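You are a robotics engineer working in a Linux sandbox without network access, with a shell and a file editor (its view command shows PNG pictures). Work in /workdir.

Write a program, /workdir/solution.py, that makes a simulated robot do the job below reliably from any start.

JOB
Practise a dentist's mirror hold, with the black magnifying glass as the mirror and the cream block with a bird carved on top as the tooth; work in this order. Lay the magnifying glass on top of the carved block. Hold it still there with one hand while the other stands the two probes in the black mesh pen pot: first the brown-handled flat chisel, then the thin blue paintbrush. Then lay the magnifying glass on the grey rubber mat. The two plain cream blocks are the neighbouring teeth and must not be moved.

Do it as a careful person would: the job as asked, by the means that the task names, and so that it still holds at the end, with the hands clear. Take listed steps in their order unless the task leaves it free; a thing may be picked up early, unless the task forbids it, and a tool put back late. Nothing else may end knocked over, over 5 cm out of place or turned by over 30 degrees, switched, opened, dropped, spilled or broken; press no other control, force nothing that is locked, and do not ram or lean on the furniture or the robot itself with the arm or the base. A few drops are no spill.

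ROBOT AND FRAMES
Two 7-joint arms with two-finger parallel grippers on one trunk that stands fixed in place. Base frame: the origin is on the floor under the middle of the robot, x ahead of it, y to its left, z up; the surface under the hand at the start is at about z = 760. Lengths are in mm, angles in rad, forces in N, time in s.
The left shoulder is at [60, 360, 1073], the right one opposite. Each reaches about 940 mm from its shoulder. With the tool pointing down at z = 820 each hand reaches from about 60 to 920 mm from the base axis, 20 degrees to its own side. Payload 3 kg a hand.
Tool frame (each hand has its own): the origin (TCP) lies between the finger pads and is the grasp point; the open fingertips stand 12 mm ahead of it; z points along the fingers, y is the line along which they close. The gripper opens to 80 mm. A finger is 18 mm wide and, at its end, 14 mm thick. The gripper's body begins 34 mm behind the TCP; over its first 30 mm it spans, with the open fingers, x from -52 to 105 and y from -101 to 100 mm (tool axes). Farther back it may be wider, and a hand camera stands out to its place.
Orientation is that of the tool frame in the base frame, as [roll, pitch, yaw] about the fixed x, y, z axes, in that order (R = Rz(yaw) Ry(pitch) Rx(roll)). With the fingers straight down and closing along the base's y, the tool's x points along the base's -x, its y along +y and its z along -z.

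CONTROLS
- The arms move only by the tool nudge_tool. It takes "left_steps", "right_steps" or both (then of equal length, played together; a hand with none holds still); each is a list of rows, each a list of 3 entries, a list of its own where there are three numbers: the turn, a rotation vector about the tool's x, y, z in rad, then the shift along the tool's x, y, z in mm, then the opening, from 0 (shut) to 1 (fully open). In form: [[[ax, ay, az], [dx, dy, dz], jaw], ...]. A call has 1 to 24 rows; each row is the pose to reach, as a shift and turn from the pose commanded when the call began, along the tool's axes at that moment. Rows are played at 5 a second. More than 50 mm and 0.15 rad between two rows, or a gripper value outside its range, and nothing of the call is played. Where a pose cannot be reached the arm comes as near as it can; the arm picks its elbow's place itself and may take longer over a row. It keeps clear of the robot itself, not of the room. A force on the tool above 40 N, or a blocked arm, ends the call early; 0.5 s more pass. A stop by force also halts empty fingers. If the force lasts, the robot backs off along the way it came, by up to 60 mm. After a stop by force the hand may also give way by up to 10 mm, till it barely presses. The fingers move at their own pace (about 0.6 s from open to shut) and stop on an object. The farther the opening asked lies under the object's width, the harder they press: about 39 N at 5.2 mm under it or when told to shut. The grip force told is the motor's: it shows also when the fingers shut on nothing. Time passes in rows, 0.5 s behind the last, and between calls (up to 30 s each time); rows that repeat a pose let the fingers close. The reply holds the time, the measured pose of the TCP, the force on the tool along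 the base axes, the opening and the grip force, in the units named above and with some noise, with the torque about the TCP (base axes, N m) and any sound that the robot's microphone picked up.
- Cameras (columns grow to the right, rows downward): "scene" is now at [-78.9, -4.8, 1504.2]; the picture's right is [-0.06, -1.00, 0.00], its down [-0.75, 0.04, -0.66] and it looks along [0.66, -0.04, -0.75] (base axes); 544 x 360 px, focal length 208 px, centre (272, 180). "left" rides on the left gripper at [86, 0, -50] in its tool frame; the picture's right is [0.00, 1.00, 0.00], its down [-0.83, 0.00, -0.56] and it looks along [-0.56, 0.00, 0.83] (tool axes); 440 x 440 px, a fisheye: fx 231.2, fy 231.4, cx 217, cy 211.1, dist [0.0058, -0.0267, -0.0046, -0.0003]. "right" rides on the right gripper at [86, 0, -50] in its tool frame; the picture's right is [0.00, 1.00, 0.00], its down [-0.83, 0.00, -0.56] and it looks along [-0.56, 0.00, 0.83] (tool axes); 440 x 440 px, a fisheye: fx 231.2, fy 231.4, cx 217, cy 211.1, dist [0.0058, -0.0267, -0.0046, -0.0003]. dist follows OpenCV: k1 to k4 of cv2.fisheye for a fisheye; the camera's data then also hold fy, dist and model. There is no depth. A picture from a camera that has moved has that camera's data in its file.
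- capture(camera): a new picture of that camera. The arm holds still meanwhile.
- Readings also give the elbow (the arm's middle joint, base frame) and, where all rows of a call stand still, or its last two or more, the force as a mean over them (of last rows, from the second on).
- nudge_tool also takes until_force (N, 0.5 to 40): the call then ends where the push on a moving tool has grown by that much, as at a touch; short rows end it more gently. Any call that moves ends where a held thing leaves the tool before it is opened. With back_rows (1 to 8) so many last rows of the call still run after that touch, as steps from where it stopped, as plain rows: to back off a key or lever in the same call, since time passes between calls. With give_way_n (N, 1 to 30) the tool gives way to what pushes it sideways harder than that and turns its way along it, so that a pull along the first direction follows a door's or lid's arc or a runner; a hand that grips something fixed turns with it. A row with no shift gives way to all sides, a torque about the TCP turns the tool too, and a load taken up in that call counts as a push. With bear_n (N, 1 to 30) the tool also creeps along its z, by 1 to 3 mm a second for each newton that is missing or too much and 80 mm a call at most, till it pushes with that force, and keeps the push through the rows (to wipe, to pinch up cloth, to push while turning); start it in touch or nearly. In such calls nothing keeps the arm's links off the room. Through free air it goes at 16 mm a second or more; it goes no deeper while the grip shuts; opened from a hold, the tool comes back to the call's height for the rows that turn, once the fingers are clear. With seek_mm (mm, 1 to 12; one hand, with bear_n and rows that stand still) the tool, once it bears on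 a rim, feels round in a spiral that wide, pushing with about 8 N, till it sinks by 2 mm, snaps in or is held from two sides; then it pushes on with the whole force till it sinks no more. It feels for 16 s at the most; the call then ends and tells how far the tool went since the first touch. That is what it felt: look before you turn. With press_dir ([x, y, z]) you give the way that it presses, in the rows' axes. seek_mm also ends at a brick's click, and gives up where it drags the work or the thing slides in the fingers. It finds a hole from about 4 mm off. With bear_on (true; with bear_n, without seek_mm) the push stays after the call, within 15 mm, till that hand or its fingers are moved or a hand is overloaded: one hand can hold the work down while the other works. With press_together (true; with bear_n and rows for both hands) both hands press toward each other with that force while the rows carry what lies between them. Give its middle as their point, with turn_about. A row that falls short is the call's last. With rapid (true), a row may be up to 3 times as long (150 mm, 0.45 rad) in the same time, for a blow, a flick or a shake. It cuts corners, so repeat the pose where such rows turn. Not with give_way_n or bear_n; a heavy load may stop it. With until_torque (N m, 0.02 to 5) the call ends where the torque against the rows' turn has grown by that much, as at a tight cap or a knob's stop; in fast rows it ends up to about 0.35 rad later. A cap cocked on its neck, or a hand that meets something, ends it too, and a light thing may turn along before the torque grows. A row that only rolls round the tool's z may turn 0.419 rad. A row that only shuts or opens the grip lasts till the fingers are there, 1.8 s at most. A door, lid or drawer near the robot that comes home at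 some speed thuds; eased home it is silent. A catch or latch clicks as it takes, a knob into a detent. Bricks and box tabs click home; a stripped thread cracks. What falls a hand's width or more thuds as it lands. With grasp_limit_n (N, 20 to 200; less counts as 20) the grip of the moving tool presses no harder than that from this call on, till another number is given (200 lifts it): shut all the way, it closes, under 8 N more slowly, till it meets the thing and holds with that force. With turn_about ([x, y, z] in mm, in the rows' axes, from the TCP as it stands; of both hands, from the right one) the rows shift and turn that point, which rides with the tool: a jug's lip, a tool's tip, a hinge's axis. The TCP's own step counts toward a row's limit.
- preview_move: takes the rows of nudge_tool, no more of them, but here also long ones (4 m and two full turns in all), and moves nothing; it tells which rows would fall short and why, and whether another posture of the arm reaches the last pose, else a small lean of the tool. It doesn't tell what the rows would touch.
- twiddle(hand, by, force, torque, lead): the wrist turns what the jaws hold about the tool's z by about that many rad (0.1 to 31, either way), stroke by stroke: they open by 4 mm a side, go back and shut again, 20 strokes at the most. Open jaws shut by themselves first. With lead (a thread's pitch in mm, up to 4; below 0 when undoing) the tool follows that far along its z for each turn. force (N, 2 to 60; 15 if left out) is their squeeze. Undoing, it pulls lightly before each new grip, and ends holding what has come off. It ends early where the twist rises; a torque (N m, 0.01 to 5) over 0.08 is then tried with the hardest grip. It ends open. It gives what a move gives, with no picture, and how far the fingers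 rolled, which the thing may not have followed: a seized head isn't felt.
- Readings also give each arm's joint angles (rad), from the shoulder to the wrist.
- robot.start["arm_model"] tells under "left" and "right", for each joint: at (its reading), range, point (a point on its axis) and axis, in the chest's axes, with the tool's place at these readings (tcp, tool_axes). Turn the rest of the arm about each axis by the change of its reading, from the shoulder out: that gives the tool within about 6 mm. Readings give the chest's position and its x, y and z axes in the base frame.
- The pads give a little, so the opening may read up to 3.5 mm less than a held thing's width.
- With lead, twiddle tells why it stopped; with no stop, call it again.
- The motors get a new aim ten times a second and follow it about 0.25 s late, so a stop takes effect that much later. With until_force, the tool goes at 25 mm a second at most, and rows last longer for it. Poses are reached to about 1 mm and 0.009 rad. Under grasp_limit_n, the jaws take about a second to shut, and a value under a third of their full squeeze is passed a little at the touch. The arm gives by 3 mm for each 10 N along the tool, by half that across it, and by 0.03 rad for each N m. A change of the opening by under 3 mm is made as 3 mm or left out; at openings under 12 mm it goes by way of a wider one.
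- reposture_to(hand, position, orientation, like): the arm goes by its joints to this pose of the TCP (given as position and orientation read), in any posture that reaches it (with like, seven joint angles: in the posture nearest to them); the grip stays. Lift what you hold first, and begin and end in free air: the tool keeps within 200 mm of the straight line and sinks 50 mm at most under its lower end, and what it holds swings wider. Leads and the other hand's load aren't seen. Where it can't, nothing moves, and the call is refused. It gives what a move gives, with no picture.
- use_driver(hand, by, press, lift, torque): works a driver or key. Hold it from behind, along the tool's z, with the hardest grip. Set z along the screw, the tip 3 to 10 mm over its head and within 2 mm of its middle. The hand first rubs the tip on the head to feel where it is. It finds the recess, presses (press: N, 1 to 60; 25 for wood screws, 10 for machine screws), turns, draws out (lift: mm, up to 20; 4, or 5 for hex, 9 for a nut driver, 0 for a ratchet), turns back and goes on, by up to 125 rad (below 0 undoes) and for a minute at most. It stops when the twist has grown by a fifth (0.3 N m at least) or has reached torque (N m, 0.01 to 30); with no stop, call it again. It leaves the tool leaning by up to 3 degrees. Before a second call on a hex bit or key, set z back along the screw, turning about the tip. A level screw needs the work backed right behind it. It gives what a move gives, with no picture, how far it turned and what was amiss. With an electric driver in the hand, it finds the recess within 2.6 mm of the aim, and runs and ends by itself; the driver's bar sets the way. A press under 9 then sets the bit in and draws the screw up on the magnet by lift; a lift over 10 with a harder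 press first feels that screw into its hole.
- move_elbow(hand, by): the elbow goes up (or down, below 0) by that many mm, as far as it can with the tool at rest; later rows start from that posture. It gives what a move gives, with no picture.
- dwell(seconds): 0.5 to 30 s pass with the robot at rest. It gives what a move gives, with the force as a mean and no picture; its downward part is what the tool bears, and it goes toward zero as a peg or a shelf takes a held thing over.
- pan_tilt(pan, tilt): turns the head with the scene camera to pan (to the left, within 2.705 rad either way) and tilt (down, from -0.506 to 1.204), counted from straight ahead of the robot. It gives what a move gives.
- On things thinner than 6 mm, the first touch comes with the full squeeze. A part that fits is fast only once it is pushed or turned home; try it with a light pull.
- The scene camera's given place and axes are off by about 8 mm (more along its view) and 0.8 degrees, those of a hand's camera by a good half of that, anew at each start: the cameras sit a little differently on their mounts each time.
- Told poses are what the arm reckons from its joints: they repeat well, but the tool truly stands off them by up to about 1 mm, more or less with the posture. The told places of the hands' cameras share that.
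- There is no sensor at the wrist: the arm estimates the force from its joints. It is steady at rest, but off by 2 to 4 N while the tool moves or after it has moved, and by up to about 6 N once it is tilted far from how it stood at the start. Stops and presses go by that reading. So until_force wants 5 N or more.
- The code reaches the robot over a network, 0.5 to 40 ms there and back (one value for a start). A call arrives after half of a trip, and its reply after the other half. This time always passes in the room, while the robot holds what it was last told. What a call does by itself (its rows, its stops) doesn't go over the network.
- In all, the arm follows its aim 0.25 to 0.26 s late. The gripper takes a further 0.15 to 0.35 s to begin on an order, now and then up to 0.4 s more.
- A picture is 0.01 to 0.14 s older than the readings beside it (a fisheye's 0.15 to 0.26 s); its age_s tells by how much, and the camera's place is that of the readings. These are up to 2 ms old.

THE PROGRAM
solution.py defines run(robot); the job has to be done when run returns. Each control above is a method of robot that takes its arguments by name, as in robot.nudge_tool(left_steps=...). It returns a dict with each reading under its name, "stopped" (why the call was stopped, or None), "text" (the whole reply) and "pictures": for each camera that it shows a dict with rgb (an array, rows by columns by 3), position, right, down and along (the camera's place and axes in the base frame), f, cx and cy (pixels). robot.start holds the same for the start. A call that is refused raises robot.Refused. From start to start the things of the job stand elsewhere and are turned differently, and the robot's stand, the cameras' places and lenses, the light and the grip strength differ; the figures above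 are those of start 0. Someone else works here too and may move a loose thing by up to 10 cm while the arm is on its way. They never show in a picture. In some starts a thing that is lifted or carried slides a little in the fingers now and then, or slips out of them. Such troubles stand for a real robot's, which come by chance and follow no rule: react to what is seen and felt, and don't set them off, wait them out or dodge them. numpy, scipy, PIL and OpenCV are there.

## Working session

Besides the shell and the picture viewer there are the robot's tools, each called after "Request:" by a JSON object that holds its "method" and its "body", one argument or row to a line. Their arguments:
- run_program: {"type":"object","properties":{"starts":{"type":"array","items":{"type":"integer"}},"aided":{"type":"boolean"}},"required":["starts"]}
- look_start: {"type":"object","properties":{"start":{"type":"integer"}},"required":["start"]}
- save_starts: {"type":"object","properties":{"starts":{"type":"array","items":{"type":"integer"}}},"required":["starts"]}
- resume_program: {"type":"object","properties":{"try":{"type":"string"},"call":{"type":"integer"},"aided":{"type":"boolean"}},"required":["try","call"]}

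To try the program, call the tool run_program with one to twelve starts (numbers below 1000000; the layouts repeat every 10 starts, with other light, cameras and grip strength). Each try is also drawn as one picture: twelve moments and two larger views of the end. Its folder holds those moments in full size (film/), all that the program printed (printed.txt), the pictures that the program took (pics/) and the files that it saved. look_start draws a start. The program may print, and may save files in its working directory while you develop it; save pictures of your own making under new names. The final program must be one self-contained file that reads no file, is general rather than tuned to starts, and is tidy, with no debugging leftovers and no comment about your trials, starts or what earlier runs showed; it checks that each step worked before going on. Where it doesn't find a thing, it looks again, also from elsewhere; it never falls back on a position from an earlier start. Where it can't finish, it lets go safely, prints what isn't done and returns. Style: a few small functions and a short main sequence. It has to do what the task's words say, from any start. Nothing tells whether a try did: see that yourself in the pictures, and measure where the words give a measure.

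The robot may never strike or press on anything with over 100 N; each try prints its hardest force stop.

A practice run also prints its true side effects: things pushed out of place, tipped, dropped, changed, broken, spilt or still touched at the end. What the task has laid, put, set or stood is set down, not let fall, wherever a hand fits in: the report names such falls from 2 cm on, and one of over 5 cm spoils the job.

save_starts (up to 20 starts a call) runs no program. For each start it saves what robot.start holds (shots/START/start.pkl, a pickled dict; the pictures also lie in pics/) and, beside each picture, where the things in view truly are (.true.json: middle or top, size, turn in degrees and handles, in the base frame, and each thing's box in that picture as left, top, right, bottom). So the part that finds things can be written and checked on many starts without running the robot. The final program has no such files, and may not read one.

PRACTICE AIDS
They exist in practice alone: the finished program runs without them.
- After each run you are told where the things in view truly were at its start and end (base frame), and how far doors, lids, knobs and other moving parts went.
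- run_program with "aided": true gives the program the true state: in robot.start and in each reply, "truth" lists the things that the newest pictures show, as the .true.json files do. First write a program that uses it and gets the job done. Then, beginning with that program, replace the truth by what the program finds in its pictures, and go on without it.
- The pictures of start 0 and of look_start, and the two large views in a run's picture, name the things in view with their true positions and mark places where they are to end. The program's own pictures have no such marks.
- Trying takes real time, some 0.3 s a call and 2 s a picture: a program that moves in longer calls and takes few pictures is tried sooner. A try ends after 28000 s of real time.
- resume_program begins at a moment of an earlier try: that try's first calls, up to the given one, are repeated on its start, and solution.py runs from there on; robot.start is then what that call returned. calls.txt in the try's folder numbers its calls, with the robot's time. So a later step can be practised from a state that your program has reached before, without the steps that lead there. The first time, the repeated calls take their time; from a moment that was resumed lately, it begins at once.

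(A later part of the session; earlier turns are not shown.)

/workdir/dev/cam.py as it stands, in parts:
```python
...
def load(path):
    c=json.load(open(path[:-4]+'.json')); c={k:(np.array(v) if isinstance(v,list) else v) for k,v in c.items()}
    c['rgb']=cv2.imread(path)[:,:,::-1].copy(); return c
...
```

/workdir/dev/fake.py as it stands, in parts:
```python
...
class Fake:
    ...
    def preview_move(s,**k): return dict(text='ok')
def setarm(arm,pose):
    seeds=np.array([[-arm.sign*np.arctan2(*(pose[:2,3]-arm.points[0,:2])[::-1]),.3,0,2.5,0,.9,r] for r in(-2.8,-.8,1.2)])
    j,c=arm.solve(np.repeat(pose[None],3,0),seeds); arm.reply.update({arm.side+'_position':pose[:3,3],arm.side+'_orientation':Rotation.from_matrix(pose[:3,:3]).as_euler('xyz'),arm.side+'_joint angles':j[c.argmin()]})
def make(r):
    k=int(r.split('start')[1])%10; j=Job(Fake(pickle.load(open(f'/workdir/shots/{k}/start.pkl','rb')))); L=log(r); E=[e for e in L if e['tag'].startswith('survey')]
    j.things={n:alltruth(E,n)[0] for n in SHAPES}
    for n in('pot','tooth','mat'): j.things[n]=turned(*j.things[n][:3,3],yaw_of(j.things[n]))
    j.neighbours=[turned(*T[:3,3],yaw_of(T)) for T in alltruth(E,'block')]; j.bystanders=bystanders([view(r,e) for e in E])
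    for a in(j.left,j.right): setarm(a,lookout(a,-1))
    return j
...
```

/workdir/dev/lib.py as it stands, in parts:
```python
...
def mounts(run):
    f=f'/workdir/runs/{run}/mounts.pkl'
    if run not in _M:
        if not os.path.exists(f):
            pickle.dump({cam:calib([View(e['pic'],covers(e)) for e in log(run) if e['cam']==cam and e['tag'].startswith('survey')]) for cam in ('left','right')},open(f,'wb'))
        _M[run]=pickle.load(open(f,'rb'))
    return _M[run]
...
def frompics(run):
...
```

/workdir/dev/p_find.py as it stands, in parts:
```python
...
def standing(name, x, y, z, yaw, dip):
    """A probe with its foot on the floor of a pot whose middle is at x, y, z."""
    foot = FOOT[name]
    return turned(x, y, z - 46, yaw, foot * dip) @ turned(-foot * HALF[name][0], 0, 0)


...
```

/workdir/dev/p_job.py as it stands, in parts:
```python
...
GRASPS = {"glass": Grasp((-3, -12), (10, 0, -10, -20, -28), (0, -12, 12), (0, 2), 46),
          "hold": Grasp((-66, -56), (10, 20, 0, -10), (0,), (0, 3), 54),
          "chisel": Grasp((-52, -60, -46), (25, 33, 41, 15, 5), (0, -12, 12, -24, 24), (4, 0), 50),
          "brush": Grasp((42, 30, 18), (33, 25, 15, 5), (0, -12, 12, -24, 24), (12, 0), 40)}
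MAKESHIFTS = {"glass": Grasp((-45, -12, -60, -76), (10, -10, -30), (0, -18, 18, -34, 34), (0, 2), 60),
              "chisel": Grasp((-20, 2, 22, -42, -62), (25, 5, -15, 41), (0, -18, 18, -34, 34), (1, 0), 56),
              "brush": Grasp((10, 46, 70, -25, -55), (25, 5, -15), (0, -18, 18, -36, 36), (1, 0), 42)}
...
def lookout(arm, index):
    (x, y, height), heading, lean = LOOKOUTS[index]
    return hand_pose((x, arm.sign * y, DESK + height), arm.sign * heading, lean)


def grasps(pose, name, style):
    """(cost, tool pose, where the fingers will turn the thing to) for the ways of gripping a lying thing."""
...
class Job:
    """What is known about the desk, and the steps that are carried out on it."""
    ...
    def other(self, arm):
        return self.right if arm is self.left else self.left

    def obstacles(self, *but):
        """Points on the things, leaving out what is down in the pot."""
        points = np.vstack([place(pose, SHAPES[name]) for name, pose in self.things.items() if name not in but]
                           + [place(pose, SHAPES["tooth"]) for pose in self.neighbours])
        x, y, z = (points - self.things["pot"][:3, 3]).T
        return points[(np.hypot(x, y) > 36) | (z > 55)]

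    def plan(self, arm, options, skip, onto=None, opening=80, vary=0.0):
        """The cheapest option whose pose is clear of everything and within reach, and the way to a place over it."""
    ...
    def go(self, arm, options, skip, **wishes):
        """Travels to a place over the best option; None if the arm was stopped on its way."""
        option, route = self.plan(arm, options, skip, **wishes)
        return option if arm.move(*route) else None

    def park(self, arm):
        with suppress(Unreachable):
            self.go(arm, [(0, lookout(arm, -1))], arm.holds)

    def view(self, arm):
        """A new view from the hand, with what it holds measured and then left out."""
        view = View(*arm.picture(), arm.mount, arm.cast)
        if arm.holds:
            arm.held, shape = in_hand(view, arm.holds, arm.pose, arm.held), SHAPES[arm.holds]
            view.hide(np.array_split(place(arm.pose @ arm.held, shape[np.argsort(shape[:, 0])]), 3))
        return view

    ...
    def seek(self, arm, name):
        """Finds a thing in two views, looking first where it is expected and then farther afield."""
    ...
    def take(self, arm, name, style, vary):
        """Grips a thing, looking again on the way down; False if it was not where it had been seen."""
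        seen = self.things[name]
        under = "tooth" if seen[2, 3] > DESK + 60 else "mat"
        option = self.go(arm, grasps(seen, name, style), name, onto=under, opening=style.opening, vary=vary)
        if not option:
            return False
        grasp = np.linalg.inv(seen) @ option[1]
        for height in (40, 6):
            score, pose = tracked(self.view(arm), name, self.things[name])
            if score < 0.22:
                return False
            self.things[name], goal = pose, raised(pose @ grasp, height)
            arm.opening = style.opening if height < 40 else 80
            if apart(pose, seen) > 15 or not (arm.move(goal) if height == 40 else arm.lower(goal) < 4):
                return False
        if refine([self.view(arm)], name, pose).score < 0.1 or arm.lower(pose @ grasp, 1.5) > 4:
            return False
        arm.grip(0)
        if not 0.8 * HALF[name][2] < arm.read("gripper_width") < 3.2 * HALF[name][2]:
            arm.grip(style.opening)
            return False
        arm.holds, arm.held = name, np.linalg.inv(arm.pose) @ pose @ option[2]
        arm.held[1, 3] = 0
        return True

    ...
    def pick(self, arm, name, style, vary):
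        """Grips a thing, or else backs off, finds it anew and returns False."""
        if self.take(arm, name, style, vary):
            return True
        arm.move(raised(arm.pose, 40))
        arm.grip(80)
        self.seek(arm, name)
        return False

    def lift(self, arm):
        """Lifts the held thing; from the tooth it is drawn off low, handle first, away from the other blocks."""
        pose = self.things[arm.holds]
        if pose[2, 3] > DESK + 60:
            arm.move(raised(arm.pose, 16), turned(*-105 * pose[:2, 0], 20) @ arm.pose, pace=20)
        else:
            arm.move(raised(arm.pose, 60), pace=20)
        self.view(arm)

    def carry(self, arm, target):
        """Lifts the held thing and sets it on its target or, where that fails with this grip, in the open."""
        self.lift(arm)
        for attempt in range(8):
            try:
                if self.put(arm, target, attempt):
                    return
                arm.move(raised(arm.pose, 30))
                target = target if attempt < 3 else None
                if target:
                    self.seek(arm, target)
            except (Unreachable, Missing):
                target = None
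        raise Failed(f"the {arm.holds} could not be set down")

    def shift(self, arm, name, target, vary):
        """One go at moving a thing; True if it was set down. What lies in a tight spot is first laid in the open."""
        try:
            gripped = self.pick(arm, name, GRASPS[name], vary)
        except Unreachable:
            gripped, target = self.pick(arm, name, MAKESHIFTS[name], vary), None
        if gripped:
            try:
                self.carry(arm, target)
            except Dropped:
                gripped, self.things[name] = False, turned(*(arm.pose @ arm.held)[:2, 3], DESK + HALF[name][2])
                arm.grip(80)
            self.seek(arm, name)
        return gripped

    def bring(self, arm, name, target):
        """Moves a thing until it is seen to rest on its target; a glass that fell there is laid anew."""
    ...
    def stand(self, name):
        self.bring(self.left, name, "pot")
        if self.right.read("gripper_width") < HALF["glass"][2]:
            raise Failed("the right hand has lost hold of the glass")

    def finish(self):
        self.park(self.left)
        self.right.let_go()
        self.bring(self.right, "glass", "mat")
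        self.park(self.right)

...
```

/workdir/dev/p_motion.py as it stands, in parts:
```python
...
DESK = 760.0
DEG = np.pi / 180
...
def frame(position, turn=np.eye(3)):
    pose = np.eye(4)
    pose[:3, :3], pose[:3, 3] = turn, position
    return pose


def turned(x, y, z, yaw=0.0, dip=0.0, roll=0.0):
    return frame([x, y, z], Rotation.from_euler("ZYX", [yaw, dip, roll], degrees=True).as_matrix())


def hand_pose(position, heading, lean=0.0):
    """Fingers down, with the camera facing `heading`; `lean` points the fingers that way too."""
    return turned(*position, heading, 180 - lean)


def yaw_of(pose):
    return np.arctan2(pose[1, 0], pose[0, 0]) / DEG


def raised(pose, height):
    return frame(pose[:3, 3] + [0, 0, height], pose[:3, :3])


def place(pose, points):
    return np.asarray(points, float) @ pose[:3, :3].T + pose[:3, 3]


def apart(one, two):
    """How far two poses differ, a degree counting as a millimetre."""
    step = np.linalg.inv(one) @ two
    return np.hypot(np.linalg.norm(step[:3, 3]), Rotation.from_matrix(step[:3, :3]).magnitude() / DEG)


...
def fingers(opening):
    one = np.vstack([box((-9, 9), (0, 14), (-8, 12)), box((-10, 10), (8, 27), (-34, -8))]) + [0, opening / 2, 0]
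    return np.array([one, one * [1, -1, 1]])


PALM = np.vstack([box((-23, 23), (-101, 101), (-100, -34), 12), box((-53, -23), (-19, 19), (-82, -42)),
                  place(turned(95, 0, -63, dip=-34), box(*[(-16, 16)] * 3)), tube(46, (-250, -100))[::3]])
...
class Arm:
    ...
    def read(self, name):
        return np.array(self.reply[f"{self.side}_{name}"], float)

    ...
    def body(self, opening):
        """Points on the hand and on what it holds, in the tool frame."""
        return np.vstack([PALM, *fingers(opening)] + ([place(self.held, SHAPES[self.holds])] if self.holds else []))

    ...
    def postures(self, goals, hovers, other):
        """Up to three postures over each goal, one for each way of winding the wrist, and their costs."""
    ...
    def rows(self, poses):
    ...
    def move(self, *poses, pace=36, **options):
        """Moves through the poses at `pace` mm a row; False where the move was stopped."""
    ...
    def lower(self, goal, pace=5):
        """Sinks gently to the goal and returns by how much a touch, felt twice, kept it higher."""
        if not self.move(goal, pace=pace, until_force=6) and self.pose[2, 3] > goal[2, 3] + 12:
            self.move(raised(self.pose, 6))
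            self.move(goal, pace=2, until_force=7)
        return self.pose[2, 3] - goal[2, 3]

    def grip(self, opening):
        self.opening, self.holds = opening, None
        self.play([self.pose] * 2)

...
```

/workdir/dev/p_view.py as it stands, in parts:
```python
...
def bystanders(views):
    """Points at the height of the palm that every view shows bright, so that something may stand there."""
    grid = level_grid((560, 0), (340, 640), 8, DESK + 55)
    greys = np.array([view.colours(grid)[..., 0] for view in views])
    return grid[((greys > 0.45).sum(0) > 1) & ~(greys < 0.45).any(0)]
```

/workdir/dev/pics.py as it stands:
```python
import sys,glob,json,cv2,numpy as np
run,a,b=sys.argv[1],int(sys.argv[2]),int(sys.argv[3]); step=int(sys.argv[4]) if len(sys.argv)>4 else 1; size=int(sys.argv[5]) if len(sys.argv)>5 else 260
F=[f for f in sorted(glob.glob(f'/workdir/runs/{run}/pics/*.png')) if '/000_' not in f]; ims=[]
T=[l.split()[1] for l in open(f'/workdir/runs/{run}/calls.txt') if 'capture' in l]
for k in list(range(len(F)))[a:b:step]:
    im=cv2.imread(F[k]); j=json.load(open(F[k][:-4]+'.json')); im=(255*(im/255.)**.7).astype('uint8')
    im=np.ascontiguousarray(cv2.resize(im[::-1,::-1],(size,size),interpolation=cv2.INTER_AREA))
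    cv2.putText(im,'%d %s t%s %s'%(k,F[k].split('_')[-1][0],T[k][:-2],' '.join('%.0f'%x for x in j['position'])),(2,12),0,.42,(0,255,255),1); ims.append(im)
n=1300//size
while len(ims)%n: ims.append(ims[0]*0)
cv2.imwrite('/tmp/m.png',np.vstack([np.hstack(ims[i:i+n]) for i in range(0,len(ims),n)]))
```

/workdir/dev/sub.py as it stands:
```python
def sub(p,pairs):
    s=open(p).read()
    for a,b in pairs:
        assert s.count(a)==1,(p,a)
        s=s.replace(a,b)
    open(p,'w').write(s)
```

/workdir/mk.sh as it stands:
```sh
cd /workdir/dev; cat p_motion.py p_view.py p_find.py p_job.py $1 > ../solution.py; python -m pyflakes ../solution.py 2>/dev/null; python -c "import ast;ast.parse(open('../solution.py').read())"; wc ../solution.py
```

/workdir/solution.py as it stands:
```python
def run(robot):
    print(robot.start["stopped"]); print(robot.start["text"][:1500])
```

Request:
{"method": "resume_program", "body": {
  "try": "028_start116",
  "call": 165
}}

```text
start 116: the program ran to its end; ended at 217 s after 0 calls; force stops 1, the hardest at 54 N; side effects: pencil pot is still touched; magnifier is still touched; picture: runs/029_start116/film.png
truly, at the start (base frame, mm): magnifying glass middle [274.0, -140.0, 769.0], turned 123.0 degrees; carved bird block middle [465.0, -59.0, 791.0], turned -145.0 degrees; flat chisel middle [509.0, 71.0, 771.0], turned -25.0 degrees; pen pot middle [359.0, 316.0, 809.0], turned 73.0 degrees; art brush middle [362.0, 131.0, 765.0], turned -80.0 degrees; rubber carving mat middle [530.0, -285.0, 761.0], turned -87.0 degrees; plain basswood block middle [680.0, 50.0, 791.0], turned -90.0 degrees; plain basswood block middle [639.0, -133.0, 791.0], turned 49.0 degrees; alt key middle [740.0,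 322.0, 776.0], slid to -0.0 (shut 0.0, open 3.0); function key middle [727.0, 342.0, 776.0], slid to -0.0 (shut 0.0, open 3.0); space bar middle [779.0, 262.0, 776.0], slid to -0.0 (shut 0.0, open 3.0); letter x key middle [763.0, 322.0, 778.0], slid to -0.0 (shut 0.0, open 3.0); letter c key middle [773.0, 306.0, 778.0], slid to -0.0 (shut 0.0, open 3.0); control key middle [715.0, 362.0, 776.0], slid to -0.0 (shut 0.0, open 3.0); letter z key middle [752.0, 338.0, 778.0], slid to -0.0 (shut 0.0, open 3.0); letter v key middle [783.0, 290.0, 778.0], slid to -0.0 (shut 0.0, open 3.0)
truly, at the end (base frame, mm): magnifying glass middle [468.0, -87.0, 829.0], turned 92.0 degrees; carved bird block middle [465.0, -59.0, 791.0], turned -145.0 degrees; flat chisel middle [374.0, 254.0, 771.0], turned 12.0 degrees; pen pot middle [359.0, 320.0, 809.0], turned 69.0 degrees; art brush middle [348.0, 119.0, 763.0], turned -86.0 degrees; rubber carving mat middle [530.0, -285.0, 761.0], turned -87.0 degrees; plain basswood block middle [680.0, 50.0, 791.0], turned -90.0 degrees; plain basswood block middle [639.0, -133.0, 791.0], turned 49.0 degrees; sanding block middle [515.0, 385.0, 775.0], turned -10.0 degrees; eraser middle [680.0, -330.0, 766.0], turned -70.0 degrees; pencil middle [736.0, -220.0, 764.0], turned -87.0 degrees; pencil middle [765.0, -220.0, 764.0], turned -92.0 degrees; amplifier power switch middle [629.0, -439.0, 823.0], turned to -22.0 degrees (shut -22.0, open 22.0); pencil middle [794.0, -221.0, 764.0], turned -97.0 degrees; wide gouge middle [490.0, 555.0, 776.0], turned -88.0 degrees; source knob middle [632.0, -489.0, 822.0], turned to 0.0 degrees (shut 0.0, open 70.0)
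truly, parts that move: alt key slides from 0 (shut) to 3 (open) mm: -0 at the start, -0 to -0 on the way, -0 at the end; function key slides from 0 (shut) to 3 (open) mm: -0 at the start, -0 to -0 on the way, -0 at the end; space bar slides from 0 (shut) to 3 (open) mm: -0 at the start, -0 to -0 on the way, -0 at the end; letter x key slides from 0 (shut) to 3 (open) mm: -0 at the start, -0 to -0 on the way, -0 at the end; letter c key slides from 0 (shut) to 3 (open) mm: -0 at the start, -0 to -0 on the way, -0 at the end; control key slides from 0 (shut) to 3 (open) mm: -0 at the start, -0 to -0 on the way, -0 at the end; letter z key slides from 0 (shut) to 3 (open) mm: -0 at the start, -0 to -0 on the way, -0 at the end; letter v key slides from 0 (shut) to 3 (open) mm: -0 at the start, -0 to -0 on the way, -0 at the end
stopped in row 3 (left hand): the force on the tool passed its limit at 54 N (the readings are from after the stop); the commanded pose is now the measured one
time: 217.3
left_position: [329.3, 237.5, 864.6]
left_orientation: [-3.123, -0.445, 0.188]
left_ft_force: [1.7, -0.5, 4.9]
left_ft_torque: [0.06, -0.07, 0.02]
left_gripper_width: 79.8
left_grasp_force: 0.0
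left_joint angles: [-0.866, -0.339, 1.71, 2.74, 2.742, -0.162, 1.47]
left_elbow: [47.1, 219.0, 1367.0]
right_position: [470.3, -157.3, 836.7]
right_orientation: [3.14, 0.169, -1.539]
right_ft_force: [0.5, -0.3, 1.1]
right_ft_torque: [-0.25, -0.18, 0.05]
right_gripper_width: 24.3
right_grasp_force: 33.4
right_joint angles: [0.407, 0.199, 0.059, 2.562, 0.442, 0.34, -1.552]
right_elbow: [190.0, -299.0, 1366.0]
left joints allow a turn about the tool's z of: [6.283, -0.698]
chest position: [0.3, 0.2, 1073.0]
chest axes: [[1.0, 0.0, -0.0002], [0.0, 1.0, -0.0003], [0.0002, 0.0003, 1.0]]
head pan, tilt: [0.08, 1.049]
stops so far: 1, the hardest at 54 N
stopped in row 3 (left hand): the force on the tool passed its limit at 54 N (the readings are from after the stop); the commanded pose is now the measured one
```

```bash
cd /workdir && sh mk.sh && cat > dev/rp7.py <<'E'
exec(open('/workdir/dev/fake.py').read())
j=make('012_start16'); j.things['glass']=turned(468,-87,829,92); j.things['pot']=turned(360,322,809); j.things['chisel']=turned(377,255,770.5,11)
o,_=j.plan(j.right,grasps(j.things['glass'],'glass',GRASPS['hold']),'glass',onto='tooth',opening=54); setarm(j.right,o[1])
def show(arm,style,name='chisel'):
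    P=j.things[name]; O=grasps(P,name,style); tree=cKDTree(j.obstacles(name,'mat')); body=arm.body(style.opening); rows=[]
    for c,t,_ in O:
        gap=min(min(tree.query(place(raised(t,h),body))[0].min() for h in(0,40,80)),place(t,PALM)[:,2].min()-DESK+8)
        if gap>6:
            _,s=arm.postures(t[None],raised(t,100)[None],j.other(arm)); h=np.linalg.inv(t)@P
            rows.append('at %.0f lean %.0f head %.0f gap %.0f c %.1f strain %s'%((np.linalg.inv(P)@t)[0,3],np.arcsin(t[2,0])/DEG,yaw_of(t@turned(0,0,0,0,180)),gap,c,s.round(1)))
    print(len(O),len(rows)); print('\n'.join(rows[:24]))
show(j.left,GRASPS['chisel']); show(j.left,MAKESHIFTS['chisel'])
E
python dev/rp7.py
```

```text
  924  6061 47417 ../solution.py
142 5
at -60 lean -25 head 11 gap 7 c 4.7 strain [inf inf inf]
at -60 lean 25 head -169 gap 7 c 0.7 strain [ inf  inf 13.1]
at -60 lean 33 head -169 gap 7 c 1.0 strain [inf inf inf]
at -60 lean 41 head -169 gap 7 c 1.8 strain [inf inf inf]
at -60 lean 41 head 179 gap 6 c 2.4 strain [inf inf inf]
131 3
at -62 lean -25 head 11 gap 9 c 4.5 strain [inf inf inf]
at -62 lean 25 head -169 gap 9 c 3.5 strain [ inf  inf 13.3]
at -62 lean 41 head -169 gap 9 c 4.6 strain [inf inf inf]
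```

```bash
cd /workdir && for d in runs/0[12]*_*; do [ -f $d/dbg.txt ] || continue; n=$(grep -c DROPPED $d/dbg.txt); [ $n -gt 0 ] && echo "$d $(grep DROPPED $d/dbg.txt | awk '{printf "%s@%s ",$3,$8}') | $(tail -1 $d/printed.txt | cut -c1-60)"; done; ls -d runs/0[12]*_* | wc -l; for k in 110 112 114 115 118; do python - <<E
L=[l.split() for l in open('runs/028_start$k/calls.txt')]
print($k,len(L),sum(l[-1]=='capture' for l in L))
E
done; cat dev/rp3.py | head -30
```

```text
runs/014_start23 glass@75.2 chisel@160.8  | The job is done.
runs/015_start26 chisel@162.6 glass@250.9  | Stopped, as the right hand finds no clear pose within its re
runs/017_start29 brush@183.0  | The job is done.
runs/018_start23 glass@73.5 glass@95.2 glass@117.4  | 
runs/019_start36 glass@166.0  | 
runs/020_start33 glass@76.8  | The job is done.
runs/020_start37 glass@98.3 glass@119.9  | The job is done.
runs/023_start103 brush@192.0  | The job is done.
75
110 310 69
112 206 47
114 223 52
115 219 51
118 227 53
exec(open('/workdir/dev/fake.py').read())
exec(open('/workdir/dev/rp.py').read().split("if __name__")[0].split('\n',1)[1])
def setup(run,ref,ks,kg):
    j=make(ref); L,held=case(run,kg,kg+2); V=[view(run,L[k]) for k in ks]
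    j.things['pot']=tracked(V[0],'pot',j.things['pot']).pose
    j.things['chisel']=anywhere(V,'chisel',j.things).pose
    j.things['glass']=turned(*j.things['tooth'][:3,3]+[0,0,38.5],90)@turned(-27,0,0)
    setarm(j.right,grasps(j.things['glass'],'glass',GRASPS['hold'])[0][1]); setarm(j.left,L[kg+1]['pose'])
    j.left.holds,j.left.held='brush',held; return j
if __name__=='__main__':
  for run,ref,ks,kg in(('022_start103','023_start103',(33,34),37),('022_start109','023_start109',(40,41),52)):
    j=setup(run,ref,ks,kg); C=j.things['chisel']; P=j.things['pot']; print('foot',(place(C,[75,0,0])-P[:3,3]).round(),'top',(place(C,[-75,0,0])-P[:3,3]).round())
    O=[(c,p@np.linalg.inv(j.left.held),p) for c,p in berths('brush','pot',P)]
    ch,pot=cKDTree(place(C,SHAPES['chisel'])),cKDTree(place(P,SHAPES['pot'])); hand=np.vstack([PALM,*fingers(40)]); br=place(j.left.held,SHAPES['brush'])
    G=np.array([[min(t.query(place(raised(o[1],h),b))[0].min() for h in(0,40,80)) for t in(ch,pot) for b in(br,hand)] for o in O])
    ik=np.isfinite(j.left.postures(np.array([o[1] for o in O]),np.array([raised(o[1],110) for o in O]),j.right)[1].reshape(-1,3)).any(1)
    print('ik',ik.sum(),'of',len(O),'ok brush-chisel, hand-chisel, brush-pot, hand-pot',(G[ik]>6).sum(0),'all',(G[ik]>6).all(1).sum(),'best',G[ik].min(1).max().round(1))
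```

```bash
cd /workdir && cat > dev/mc.py <<'E'
exec(open('/workdir/dev/fake.py').read())
from multiprocessing import Pool
def ok(j,arm,n,style):
    try: j.plan(arm,grasps(j.things[n],n,style),n,onto='mat',opening=style.opening); return True
    except Unreachable: return False
def free2(j,n,P):
    S=place(P,SHAPES[n])
    if np.hypot(*(S[:,:2]-j.things['pot'][:2,3]).T).min()<44: return False
    return not any((np.abs(place(np.linalg.inv(B),S)[:,:2]).max(1)<46).any() for B in j.neighbours+[j.things['tooth']])
def cases(r,N=14):
    rng=np.random.default_rng(int(r[-2:])); j=make(r); T=dict(j.things); on=turned(*T['tooth'][:3,3]+[0,0,38.5],90)@turned(-27,0,0)
    j.things['glass']=on; hold=j.plan(j.right,grasps(on,'glass',GRASPS['hold']),'glass',onto='tooth',opening=54)[0][1]
    for n,a,b in(('chisel',T['chisel'],T['pot']),('brush',T['brush'],T['pot']),('glass',T['glass'],on),('glass',on@turned(-105,0,0),T['mat'])):
        for k in range(N):
            j.things=dict(T); setarm(j.right,lookout(j.right,-1))
            if n!='glass': j.things['glass']=on; setarm(j.right,hold)
            if n=='brush' or b is T['mat']: j.things['chisel']=standing('chisel',*T['pot'][:3,3],0,70)
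            if b is T['mat']: j.things['brush']=standing('brush',*T['pot'][:3,3],0,70)
            u=min(1,rng.uniform(0,1.15)); p=a[:2,3]*(1-u)+b[:2,3]*u; y0=yaw_of(a)+u*((yaw_of(b)-yaw_of(a)+180)%360-180 if b is on else rng.uniform(-120,120))
            for t in range(400):
                P=turned(*p+rng.normal(size=2)*(15+t/4),DESK+HALF[n][2],y0+rng.normal()*(15+t/6))
                if free2(j,n,P): break
            j.things[n]=P; yield j,n,('mat' if b is T['mat'] else ''),u
def one(r):
    out=[]
    for j,n,tag,u in cases(r):
        arm=j.right if n=='glass' else j.left
        res='own' if ok(j,arm,n,GRASPS[n]) else 'make' if ok(j,arm,n,MAKESHIFTS[n]) else None
        T=dict(j.things); R=j.right.pose
        if not res:
            setarm(arm,lookout(arm,-1)); setarm(j.right,lookout(j.right,-1))
            res='other' if ok(j,j.other(arm),n,GRASPS[n]) or ok(j,j.other(arm),n,MAKESHIFTS[n]) else 'none'
        out.append((r,n+tag,res,u,T,R))
    return out
if __name__=='__main__':
    from collections import Counter
    with Pool(2) as p: R=sum(p.map(one,['011_start10','011_start11']+[f'012_start{i}' for i in range(12,20)],1),[])
    pickle.dump(R,open('/workdir/dev/mc.pkl','wb'))
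    for n in('chisel','brush','glass','glassmat'): print(n,Counter(x[2] for x in R if x[1]==n))
E
time OMP_NUM_THREADS=1 timeout 570 python dev/mc.py
```

```text
chisel Counter({'own': 106, 'make': 20, 'none': 12, 'other': 2})
brush Counter({'own': 104, 'make': 32, 'none': 3, 'other': 1})
glass Counter({'own': 89, 'make': 41, 'none': 10})
glassmat Counter({'own': 134, 'make': 6})
real	1m53.904s
user	3m37.243s
sys	0m0.933s
```

```bash
cd /workdir && python dev/pics.py 028_start110 28 64 1 144
```

```text
(no output)
```

View /tmp/m.png

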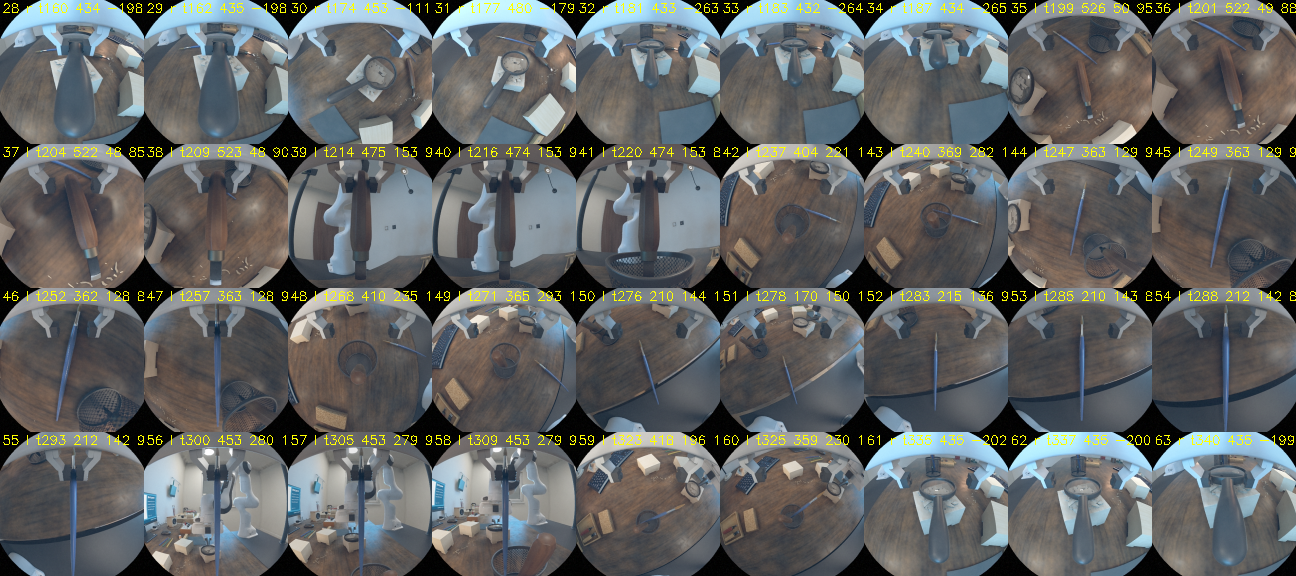

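```bash
cd /workdir && python - <<'E'
import sys
sys.path.insert(0,'dev')
from sub import sub
sub('dev/p_job.py',[
("""        option, route = self.plan(arm, options, skip, **wishes)
        return option if arm.move(*route) else None
""","""        option, route = self.plan(arm, options, skip, **wishes)
        if not arm.move(*route):
            return None
        if not arm.holds and arm.opening < 80:
            arm.grip(80)
        return option
"""),
('''"""Travels to a place over the best option; None if the arm was stopped on its way."""''',
 '''"""Travels to a place over the best option and opens an empty hand there; None if the arm was stopped."""'''),
("""        grasp = np.linalg.inv(seen) @ option[1]
""","""        grasp, others = np.linalg.inv(seen) @ option[1], cKDTree(self.obstacles(name, under))
"""),
("""            arm.opening = style.opening if height < 40 else 80
            if apart(pose, seen) > 15 or not (arm.move(goal) if height == 40 else arm.lower(goal) < 4):
""","""            roomy = height == 40 and others.query(place(goal, fingers(80)))[0].min() > 25
            arm.opening = 80 if roomy else style.opening
            if apart(pose, seen) > 15 or not (arm.move(goal) if roomy else arm.lower(goal) < 4):
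"""),
("""        arm.move(raised(arm.pose, 40))
        arm.grip(80)
        self.seek(arm, name)
        return False
""","""        arm.move(raised(arm.pose, 40))
        self.seek(arm, name)
        return False

    def drag(self, arm, name, vary):
        \"\"\"Draws a thing that cannot be gripped toward open desk, under the shut fingertips.\"\"\"
        pose, others, places = self.things[name], cKDTree(self.obstacles(name, "mat")), MAKESHIFTS[name].places

        def gaps(points, step):
            return others.query([points + k * step for k in (0.2, 0.5, 1)], distance_upper_bound=50)[0]

        def crowding(step):
            closeness = np.maximum(50 - gaps(place(pose, SHAPES[name]), step), 0)
            return np.mean(closeness ** 2) + np.hypot(*(pose[:3, 3] + step)[:2] - (400, 0)) / 20

        step = min((place(turned(0, 0, 0, yaw), [70, 0, 0]) for yaw in range(0, 360, 15)), key=crowding)
        options = [(abs(along - places[0]) / 12 + abs(lean) / 10,
                    hand_pose(place(pose, [along, 0, 0]), heading, lean) @ turned(0, 0, -12 - HALF[name][2]))
                   for along, heading, lean in product(places, range(0, 360, 20), (0, -20, 20))]
        options = [option for option in options if gaps(place(option[1], arm.body(0)), step).min() > 8]
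        option = self.go(arm, options, name, onto="mat", opening=0, vary=vary)
        if option:
            arm.grip(0)
            if arm.lower(raised(option[1], 10)) < 4 and arm.lower(raised(option[1], -6), 1.5) > 1:
                arm.move(frame(step) @ arm.pose, pace=7, bear_n=7)
                self.things[name] = frame(step) @ pose
            arm.move(raised(arm.pose, 40))
        self.seek(arm, name)
"""),
("""        try:
            gripped = self.pick(arm, name, GRASPS[name], vary)
        except Unreachable:
            gripped, target = self.pick(arm, name, MAKESHIFTS[name], vary), None
        if gripped:
            try:
                self.carry(arm, target)
            except Dropped:
                gripped, self.things[name] = False, turned(*(arm.pose @ arm.held)[:2, 3], DESK + HALF[name][2])
                arm.grip(80)
            self.seek(arm, name)
        return gripped
""","""        for style, goal in ((GRASPS[name], target), (MAKESHIFTS[name], None)):
            with suppress(Unreachable):
                return self.pick(arm, name, style, vary) and self.deliver(arm, name, goal)
        self.drag(arm, name, vary)
        return False
"""),
("""    def shift(self, arm, name, target, vary):
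""","""    def deliver(self, arm, name, target):
        \"\"\"Carries the held thing and sees where it has come to rest; False if it slipped out on the way.\"\"\"
        try:
            self.carry(arm, target)
            laid = True
        except Dropped:
            laid, self.things[name] = False, turned(*(arm.pose @ arm.held)[:2, 3], DESK + HALF[name][2])
            arm.grip(GRASPS[name].opening)
        self.seek(arm, name)
        return laid

    def shift(self, arm, name, target, vary):
"""),
])
E
cat > dev/mc2.py <<'E'
exec(open('/workdir/dev/mc.py').read().split("if __name__")[0])
R=[x for x in pickle.load(open('/workdir/dev/mc.pkl','rb')) if x[2] in('none','other')]
J={}
class Got(Exception): pass
for r,n,res,u,T,RP in R:
    j=J.setdefault(r,None) or make(r); J[r]=j; j.things=dict(T); setarm(j.right,RP); setarm(j.left,lookout(j.left,-1)); n=n.replace('mat','')
    arm=j.right if n=='glass' else j.left; out=''
    def go(arm,options,skip,**k):
        o,_=j.plan(arm,options,skip,**k); raise Got(o,sys._getframe(1).f_locals['step'],len(options))
    j.go=go
    for k in range(2):
        P=j.things[n]
        try: j.drag(arm,n,0)
        except Unreachable: out+=' NODRAG'; break
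        except Got as g:
            o,step,no=g.args; l=np.linalg.inv(P)@o[1]; tree=cKDTree(j.obstacles(n,'mat'))
            G=[tree.query(place(P,SHAPES[n])+f*step)[0].min() for f in(0,.2,.5,1)]
            j.things[n]=frame(step)@P; good=ok(j,arm,n,GRASPS[n]) or ok(j,arm,n,MAKESHIFTS[n])
            out+=' [%d c%.1f at %.0f dir %.0f gaps %s %s]'%(no,o[0],l[0,3],np.arctan2(*(step@P[:3,:3])[1::-1])/DEG,np.round(G).astype(int),good)
            if good: break
    print(r[-1],n,T[n][:2,3].round(),out)
E
OMP_NUM_THREADS=1 timeout 570 python dev/mc2.py
```

```text
0 chisel [379. 154.]  [8 c3.8 at 5 dir -81 gaps [ 6 20 40 75] True]
0 chisel [470. 161.]  [5 c2.0 at -18 dir 82 gaps [ 8 21 41 76] True]
0 glass [ 395. -154.]  [50 c2.0 at -46 dir 66 gaps [13 26 45 78] True]
0 glass [475.  -1.]  NODRAG
1 chisel [345. 262.]  [27 c3.8 at -42 dir -88 gaps [16 29 50 85] True]
1 glass [ 611. -133.]  [8 c0.0 at -45 dir 3 gaps [12 15 23  3] True]
2 chisel [382. 367.]  [9 c3.8 at 5 dir 85 gaps [ 6 19 40 75] True]
2 chisel [258. 412.]  [34 c5.5 at 22 dir 92 gaps [21 35 56 91] True]
2 glass [ 491. -103.]  [46 c4.6 at -82 dir 96 gaps [ 3  1  3 25] True]
3 chisel [478. 249.]  [6 c2.0 at -19 dir 91 gaps [ 8 22 43 78] True]
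3 brush [439. 242.]  [9 c7.4 at -55 dir -87 gaps [11 25 46 81] True]
3 glass [ 644. -128.]  NODRAG
4 chisel [375. 273.]  [12 c3.8 at 5 dir -86 gaps [ 7 21 42 61] True]
4 chisel [354. 379.]  [15 c2.0 at -20 dir 85 gaps [11 25 46 81] True]
4 chisel [375. 271.]  [15 c3.8 at -43 dir 87 gaps [11 25 46 41] True]
5 chisel [475. 408.]  [12 c3.8 at 5 dir -90 gaps [ 5 19 40 75] True]
6 chisel [401. 273.]  [8 c5.5 at 30 dir -35 gaps [ 2  1 16 47] True]
6 chisel [385. 260.]  [6 c3.8 at 7 dir -21 gaps [ 6  1  1 31] True]
6 chisel [374. 263.]  [2 c5.5 at 26 dir -32 gaps [ 4  1  2 20] True]
6 brush [286. 336.]  [25 c4.9 at -29 dir -79 gaps [19 33 53 88] True]
6 glass [389. -56.]  [36 c2.0 at -47 dir 95 gaps [ 3  2 21 55] True]
6 glass [379. -77.]  [56 c2.0 at -46 dir 84 gaps [16 27 45 77] True]
8 glass [ 603. -161.]  [30 c2.0 at -44 dir 61 gaps [15 24 43 78] True]
8 glass [ 584. -132.]  [66 c2.0 at -48 dir 69 gaps [ 3 17 37 71] True]
9 chisel [383. 403.]  [22 c5.5 at -61 dir -88 gaps [14 28 49 84] True]
9 brush [270. 431.]  NODRAG
9 brush [284. 397.]  [19 c7.0 at 73 dir -92 gaps [15 29 50 85] True]
9 glass [ 501. -151.]  [58 c4.6 at -82 dir 84 gaps [ 6 19 40 75] True]
```

```bash
cd /workdir && python - <<'E'
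import sys
sys.path.insert(0,'dev')
from sub import sub
sub('dev/p_job.py',[
("""            return others.query([points + k * step for k in (0.2, 0.5, 1)], distance_upper_bound=50)[0]

        def crowding(step):
            closeness = np.maximum(50 - gaps(place(pose, SHAPES[name]), step), 0)
            return np.mean(closeness ** 2) + np.hypot(*(pose[:3, 3] + step)[:2] - (400, 0)) / 20

        step = min((place(turned(0, 0, 0, yaw), [70, 0, 0]) for yaw in range(0, 360, 15)), key=crowding)
""","""            return others.query([points + k * step for k in (0.2, 0.5, 0.75, 1)], distance_upper_bound=60)[0].min(1)

        def crowding(step):
            inward = np.hypot(*(pose[:3, 3] + step)[:2] - (400, 0))
            return np.sum(1000 / (2 + gaps(place(pose, SHAPES[name]), step))) + inward / 2

        step = min((place(turned(0, 0, 0, yaw), [50, 0, 0]) for yaw in range(0, 360, 15)), key=crowding)
"""),
("range(0, 360, 20), (0, -20, 20))]","range(0, 360, 15), (0, -15, 15, -30, 30))]"),
])
E
time OMP_NUM_THREADS=1 timeout 570 python dev/mc2.py
```

```text
0 chisel [379. 154.]  [69 c4.8 at 9 dir -81 gaps [ 6 16 30 55] True]
0 chisel [470. 161.]  [63 c3.0 at -18 dir 82 gaps [ 8 17 31 56] True]
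0 glass [ 395. -154.]  [88 c1.5 at -46 dir 66 gaps [13 23 36 59] True]
0 glass [475.  -1.]  [1 c5.8 at -6 dir -158 gaps [3 2 4 2] False] NODRAG
1 chisel [345. 262.]  [92 c3.0 at -25 dir -88 gaps [16 25 40 65] True]
1 glass [ 611. -133.]  [4 c0.0 at -45 dir 18 gaps [12 17 25 21] False] [8 c0.0 at -45 dir -162 gaps [21 24 25 12] False]
2 chisel [382. 367.]  [68 c4.8 at 8 dir 70 gaps [ 6 15 29 52] True]
2 chisel [258. 412.]  [98 c6.5 at 33 dir 122 gaps [21 30 43 64] False] [215 c4.8 at 7 dir -178 gaps [64 63 63 65] False]
2 glass [ 491. -103.]  [98 c4.1 at -80 dir 81 gaps [3 2 2 6] True]
3 chisel [478. 249.]  [60 c4.8 at 7 dir 76 gaps [ 8 18 32 56] True]
3 brush [439. 242.]  [37 c8.0 at 75 dir -102 gaps [11 21 36 60] True]
3 glass [ 644. -128.]  NODRAG
4 chisel [375. 273.]  [72 c4.8 at 8 dir -86 gaps [ 7 17 32 57] True]
4 chisel [354. 379.]  [84 c3.0 at -19 dir 85 gaps [11 21 36 61] True]
4 chisel [375. 271.]  [80 c3.0 at -19 dir 87 gaps [11 21 36 61] True]
5 chisel [475. 408.]  [62 c4.8 at 8 dir -105 gaps [ 5 15 29 54] True]
6 chisel [401. 273.]  [39 c4.8 at 7 dir -20 gaps [ 2  4 11 23] True]
6 chisel [385. 260.]  [21 c4.8 at 1 dir 174 gaps [6 7 7 4] True]
6 chisel [374. 263.]  [34 c6.5 at -68 dir 178 gaps [4 2 3 4] True]
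6 brush [286. 336.]  [61 c8.4 at -63 dir -64 gaps [19 28 41 64] True]
6 glass [389. -56.]  [82 c1.5 at -45 dir 110 gaps [ 3  3 13 31] True]
6 glass [379. -77.]  [118 c1.5 at -44 dir 69 gaps [16 25 39 63] True]
8 glass [ 603. -161.]  [54 c3.0 at -42 dir 31 gaps [15 23 35 48] True]
8 glass [ 584. -132.]  [130 c3.0 at -47 dir 69 gaps [ 3 13 27 52] True]
9 chisel [383. 403.]  [88 c3.0 at -20 dir -103 gaps [14 24 38 63] True]
9 brush [270. 431.]  [25 c6.9 at -57 dir -75 gaps [ 6 14 29 53] True]
9 brush [284. 397.]  [47 c8.0 at 78 dir -77 gaps [15 25 39 64] True]
9 glass [ 501. -151.]  [120 c4.1 at -80 dir 69 gaps [ 6 15 29 52] True]
real	1m14.985s
user	1m13.217s
sys	0m0.623s
```

```bash
cd /workdir && cat > dev/mkres.py <<'E'
exec(open('/workdir/dev/fake.py').read())
run='028_start116'; L=frompics(run); V=[view(run,e) for e in L[:10]]; M=mounts(run)
open('/workdir/dev/p_res.py','w').write(open('/workdir/dev/p_truth.py').read()+f'''
def _run(robot):
    robot.start.setdefault("arm_model", {{k:{{a:np.array(b).tolist() for a,b in m.items()}} for k,m in {pickle.load(open('/workdir/shots/6/start.pkl','rb'))['arm_model']!r}.items()}})
    j=Job(robot)
    j.left.mount,j.left.cast=np.array({M['left'][0].tolist()}),np.array({M['left'][1].tolist()})
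    j.right.mount,j.right.cast=np.array({M['right'][0].tolist()}),np.array({M['right'][1].tolist()})
    j.things=dict(tooth=turned(465,-59,791,-145),pot=turned(360,321,809),mat=turned(530,-286,761.5,4),glass=turned(468,-87,829.5,92),chisel=turned(377,255,770.5,11),brush=turned(348,119,764.5,-86))
    j.neighbours=[turned(680,50,791,0),turned(639,-133,791,49)]; j.bystanders=np.array({bystanders(V).round().tolist()})
    j.right.holds,j.right.opening,j.right.held="glass",0,np.linalg.inv(j.right.pose)@j.things["glass"]
    j.drag(j.left,"chisel",0)
    j.stand("chisel"); j.stand("brush"); j.finish()
''')
E
python dev/mkres.py && sh mk.sh p_res.py
```

```text
 1044  8741 71815 ../solution.py
```

Request:
{"method": "resume_program", "body": {
  "try": "028_start116",
  "call": 176,
  "aided": true
}}

```text
start 116: the program crashed; ended at 354 s after 498 calls; force stops 1, the hardest at 54 N; side effects: magnifier is still touched; picture: runs/030_start116/film.png
truly, at the start (base frame, mm): magnifying glass middle [274.0, -140.0, 769.0], turned 123.0 degrees; carved bird block middle [465.0, -59.0, 791.0], turned -145.0 degrees; flat chisel middle [509.0, 71.0, 771.0], turned -25.0 degrees; pen pot middle [359.0, 316.0, 809.0], turned 73.0 degrees; art brush middle [362.0, 131.0, 765.0], turned -80.0 degrees; rubber carving mat middle [530.0, -285.0, 761.0], turned -87.0 degrees; plain basswood block middle [680.0, 50.0, 791.0], turned -90.0 degrees; plain basswood block middle [639.0, -133.0, 791.0], turned 49.0 degrees; alt key middle [740.0, 322.0, 776.0], slid to -0.0 (shut 0.0, open 3.0); function key middle [727.0, 342.0, 776.0], slid to -0.0 (shut 0.0, open 3.0); space bar middle [779.0, 262.0, 776.0], slid to -0.0 (shut 0.0, open 3.0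); letter x key middle [763.0, 322.0, 778.0], slid to -0.0 (shut 0.0, open 3.0); letter c key middle [773.0, 306.0, 778.0], slid to -0.0 (shut 0.0, open 3.0); control key middle [715.0, 362.0, 776.0], slid to -0.0 (shut 0.0, open 3.0); letter z key middle [752.0, 338.0, 778.0], slid to -0.0 (shut 0.0, open 3.0); letter v key middle [783.0, 290.0, 778.0], slid to -0.0 (shut 0.0, open 3.0)
truly, at the end (base frame, mm): magnifying glass middle [468.0, -87.0, 829.0], turned 92.0 degrees; carved bird block middle [465.0, -59.0, 791.0], turned -145.0 degrees; flat chisel middle [328.0, 228.0, 771.0], turned -13.0 degrees; pen pot middle [359.0, 320.0, 809.0], turned 69.0 degrees; art brush middle [351.0, 17.0, 763.0], turned -80.0 degrees; rubber carving mat middle [530.0, -285.0, 761.0], turned -87.0 degrees; plain basswood block middle [680.0, 50.0, 791.0], turned -90.0 degrees; plain basswood block middle [639.0, -133.0, 791.0], turned 49.0 degrees; sanding block middle [515.0, 385.0, 775.0], turned -10.0 degrees; control key middle [715.0, 362.0, 776.0], slid to -0.0 (shut 0.0, open 3.0); function key middle [727.0, 342.0, 776.0], slid to -0.0 (shut 0.0, open 3.0); shift key middle [736.0, 364.0, 778.0], slid to -0.0 (shut 0.0, open 3.0); caps lock key middle [749.0, 378.0, 779.0], slid to -0.0 (shut 0.0, open 3.0); alt key middle [740.0, 322.0, 776.0], slid to -0.0 (shut 0.0, open 3.0); letter z key middle [752.0, 338.0, 778.0], slid to -0.0 (shut 0.0, open 3.0); tab key middle [764.0, 391.0, 781.0], slid to -0.0 (shut 0.0, open 3.0)
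truly, parts that move: alt key slides from 0 (shut) to 3 (open) mm: -0 at the start, -0 to -0 on the way, -0 at the end; function key slides from 0 (shut) to 3 (open) mm: -0 at the start, -0 to -0 on the way, -0 at the end; space bar slides from 0 (shut) to 3 (open) mm: -0 at the start, -0 to -0 on the way, -0 at the end; letter x key slides from 0 (shut) to 3 (open) mm: -0 at the start, -0 to -0 on the way, -0 at the end; letter c key slides from 0 (shut) to 3 (open) mm: -0 at the start, -0 to -0 on the way, -0 at the end; control key slides from 0 (shut) to 3 (open) mm: -0 at the start, -0 to -0 on the way, -0 at the end; letter z key slides from 0 (shut) to 3 (open) mm: -0 at the start, -0 to -0 on the way, -0 at the end; letter v key slides from 0 (shut) to 3 (open) mm: -0 at the start, -0 to -0 on the way, -0 at the end
Traceback (most recent call last):
  File "solution.py", line 1030, in run
    try: _run(robot)
         ~~~~^^^^^^^
  File "solution.py", line 1044, in _run
    j.stand("chisel"); j.stand("brush"); j.finish()
    ~~~~~~~^^^^^^^^^^
  File "solution.py", line 919, in stand
    self.bring(self.left, name, "pot")
    ~~~~~~~~~~^^^^^^^^^^^^^^^^^^^^^^^^
  File "solution.py", line 887, in bring
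    laid = self.shift(arm, name, target, attempt / 3)
  File "solution.py", line 880, in shift
    return self.pick(arm, name, style, vary) and self.deliver(arm, name, goal)
                                                 ~~~~~~~~~~~~^^^^^^^^^^^^^^^^^
  File "solution.py", line 873, in deliver
    self.seek(arm, name)
    ~~~~~~~~~^^^^^^^^^^^
  File "solution.py", line 997, in g
    n=arm.holds or a[0]; r=f(s,arm,*a,**k); n=a[0] if name!='put' else n
                           ~^^^^^^^^^^^^^^
  File "solution.py", line 757, in seek
    raise Missing(f"the {name} is not to be found")
<run_path>.Missing: the chisel is not to be found
```

```bash
cd /workdir && head -42 runs/030_start116/dbg.txt | cut -c1-120; python dev/pics.py 030_start116 0 24 1 216; ls runs/030_start116/pics | wc -l
```

```text
   touch 8.0 above
   anywhere chisel 0.57 [328. 255. 770.] err [ 3. -0. -0.] yaw -1
seek left chisel [] None t 253.3 w 80.2 #1 [328. 255. 770.] err [ 3. -0. -0.] yaw -1
   plan cost 3.4 gap 17.5 by 174 heading 167
   !! stop left 262.9 None reach [341. 200. 898.]
take left chisel [] False t 262.9 w 80.2 #1 [328. 255. 770.] err [ 3. -0. -0.] yaw -1
   !! stop left 263.6 None reach [341. 200. 897.]
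   anywhere chisel 0.57 [330. 255. 770.] err [ 5.  0. -0.] yaw -1
seek left chisel [] None t 272.2 w 80.2 #3 [330. 255. 770.] err [ 5.  0. -0.] yaw -1
   plan cost 3.4 gap 16.7 by 171 heading 167
   tracked chisel 0.25 [331. 255. 770.] err [ 6. -0. -0.] yaw -0
   tracked chisel 0.33 [325. 253. 770.] err [-0. -2. -0.] yaw -1
   check take chisel 0.28 #6 off 2
take left chisel [] True t 293.5 w 20.5 #6 [325. 253. 770.] err [-0. -2. -0.] yaw -1
   DROPPED the chisel slipped from the fingers 294.6 [266. 242. 822.]
   !! unreachable left None 96 295.9
   !! unreachable left None 96 297.9
   anywhere chisel 0.33 [275.  78. 794.] err [ -53. -150.   23.] yaw -100
   !! unreachable left None 96 299.9
   !! unreachable left None 96 303.9
   anywhere chisel 0.38 [327. 227. 770.] err [-1. -1. -0.] yaw 1
   !! unreachable left None 96 306.1
   !! unreachable left None 96 310.4
   anywhere chisel 0.38 [328. 226. 770.] err [ 0. -2. -0.] yaw -1
   !! unreachable left None 96 312.7
   !! unreachable left None 96 317.1
   anywhere chisel 0.40 [327. 226. 770.] err [-1. -2. -0.] yaw -1
   !! unreachable left None 96 319.0
   !! unreachable left None 96 323.0
   anywhere chisel 0.36 [327. 227. 770.] err [-1. -1. -0.] yaw 2
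   !! unreachable left None 96 332.9
   anywhere chisel 0.28 [501. 555. 770.] err [173. 327.  -0.] yaw -88
   !! unreachable left None 96 334.8
   !! unreachable left None 96 338.6
   anywhere chisel 0.22 [526. 481. 770.] err [198. 253.  -0.] yaw -166
   !! unreachable left None 96 340.7
   !! unreachable left None 96 344.9
   anywhere chisel 0.26 [526. 480. 770.] err [198. 252.  -0.] yaw -166
   !! unreachable left None 96 346.9
   !! unreachable left None 96 351.5
   anywhere chisel 0.27 [526. 480. 770.] err [198. 252.  -0.] yaw -166
neighbours [[680.0, 50.0], [639.0, -133.0]] cpu 46
52
```

```bash
cd /workdir && grep -n -E ' (26[23]|29[3-5])\.[0-9] s' runs/030_start116/calls.txt | head -14; cat > dev/p_tmp.py <<'E'

def run(robot):
    import pickle
    robot.start.setdefault("arm_model", ARM)
    j=Job(robot); a=j.left; print(a.read("joint angles"),a.read("elbow"),a.pose.round(2),a.limits.T)
    for h in (20,40,80): print(h,robot.preview_move(**a.rows([raised(a.pose,h)]))["text"][:330])
    for d in ((40,-30,40),(60,-40,80),(100,-70,120)): print(d,robot.preview_move(**a.rows([frame(d)@a.pose]))["text"][:200])
E
python - <<'E'
import pickle,numpy as np
m=pickle.load(open('/workdir/shots/6/start.pkl','rb'))['arm_model']
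open('/workdir/dev/p_tmp.py','a').write('ARM='+repr({k:{a:np.array(b).tolist() for a,b in v.items()} for k,v in m.items()})+'\n')
E
sh mk.sh p_tmp.py
```

```text
198:198 262.9 s nudge_tool
199:199 263.6 s nudge_tool
200:200 263.9 s preview_move
223:223 293.5 s nudge_tool
224:224 294.6 s nudge_tool
225:225 295.9 s nudge_tool
  965  6483 51279 ../solution.py
```

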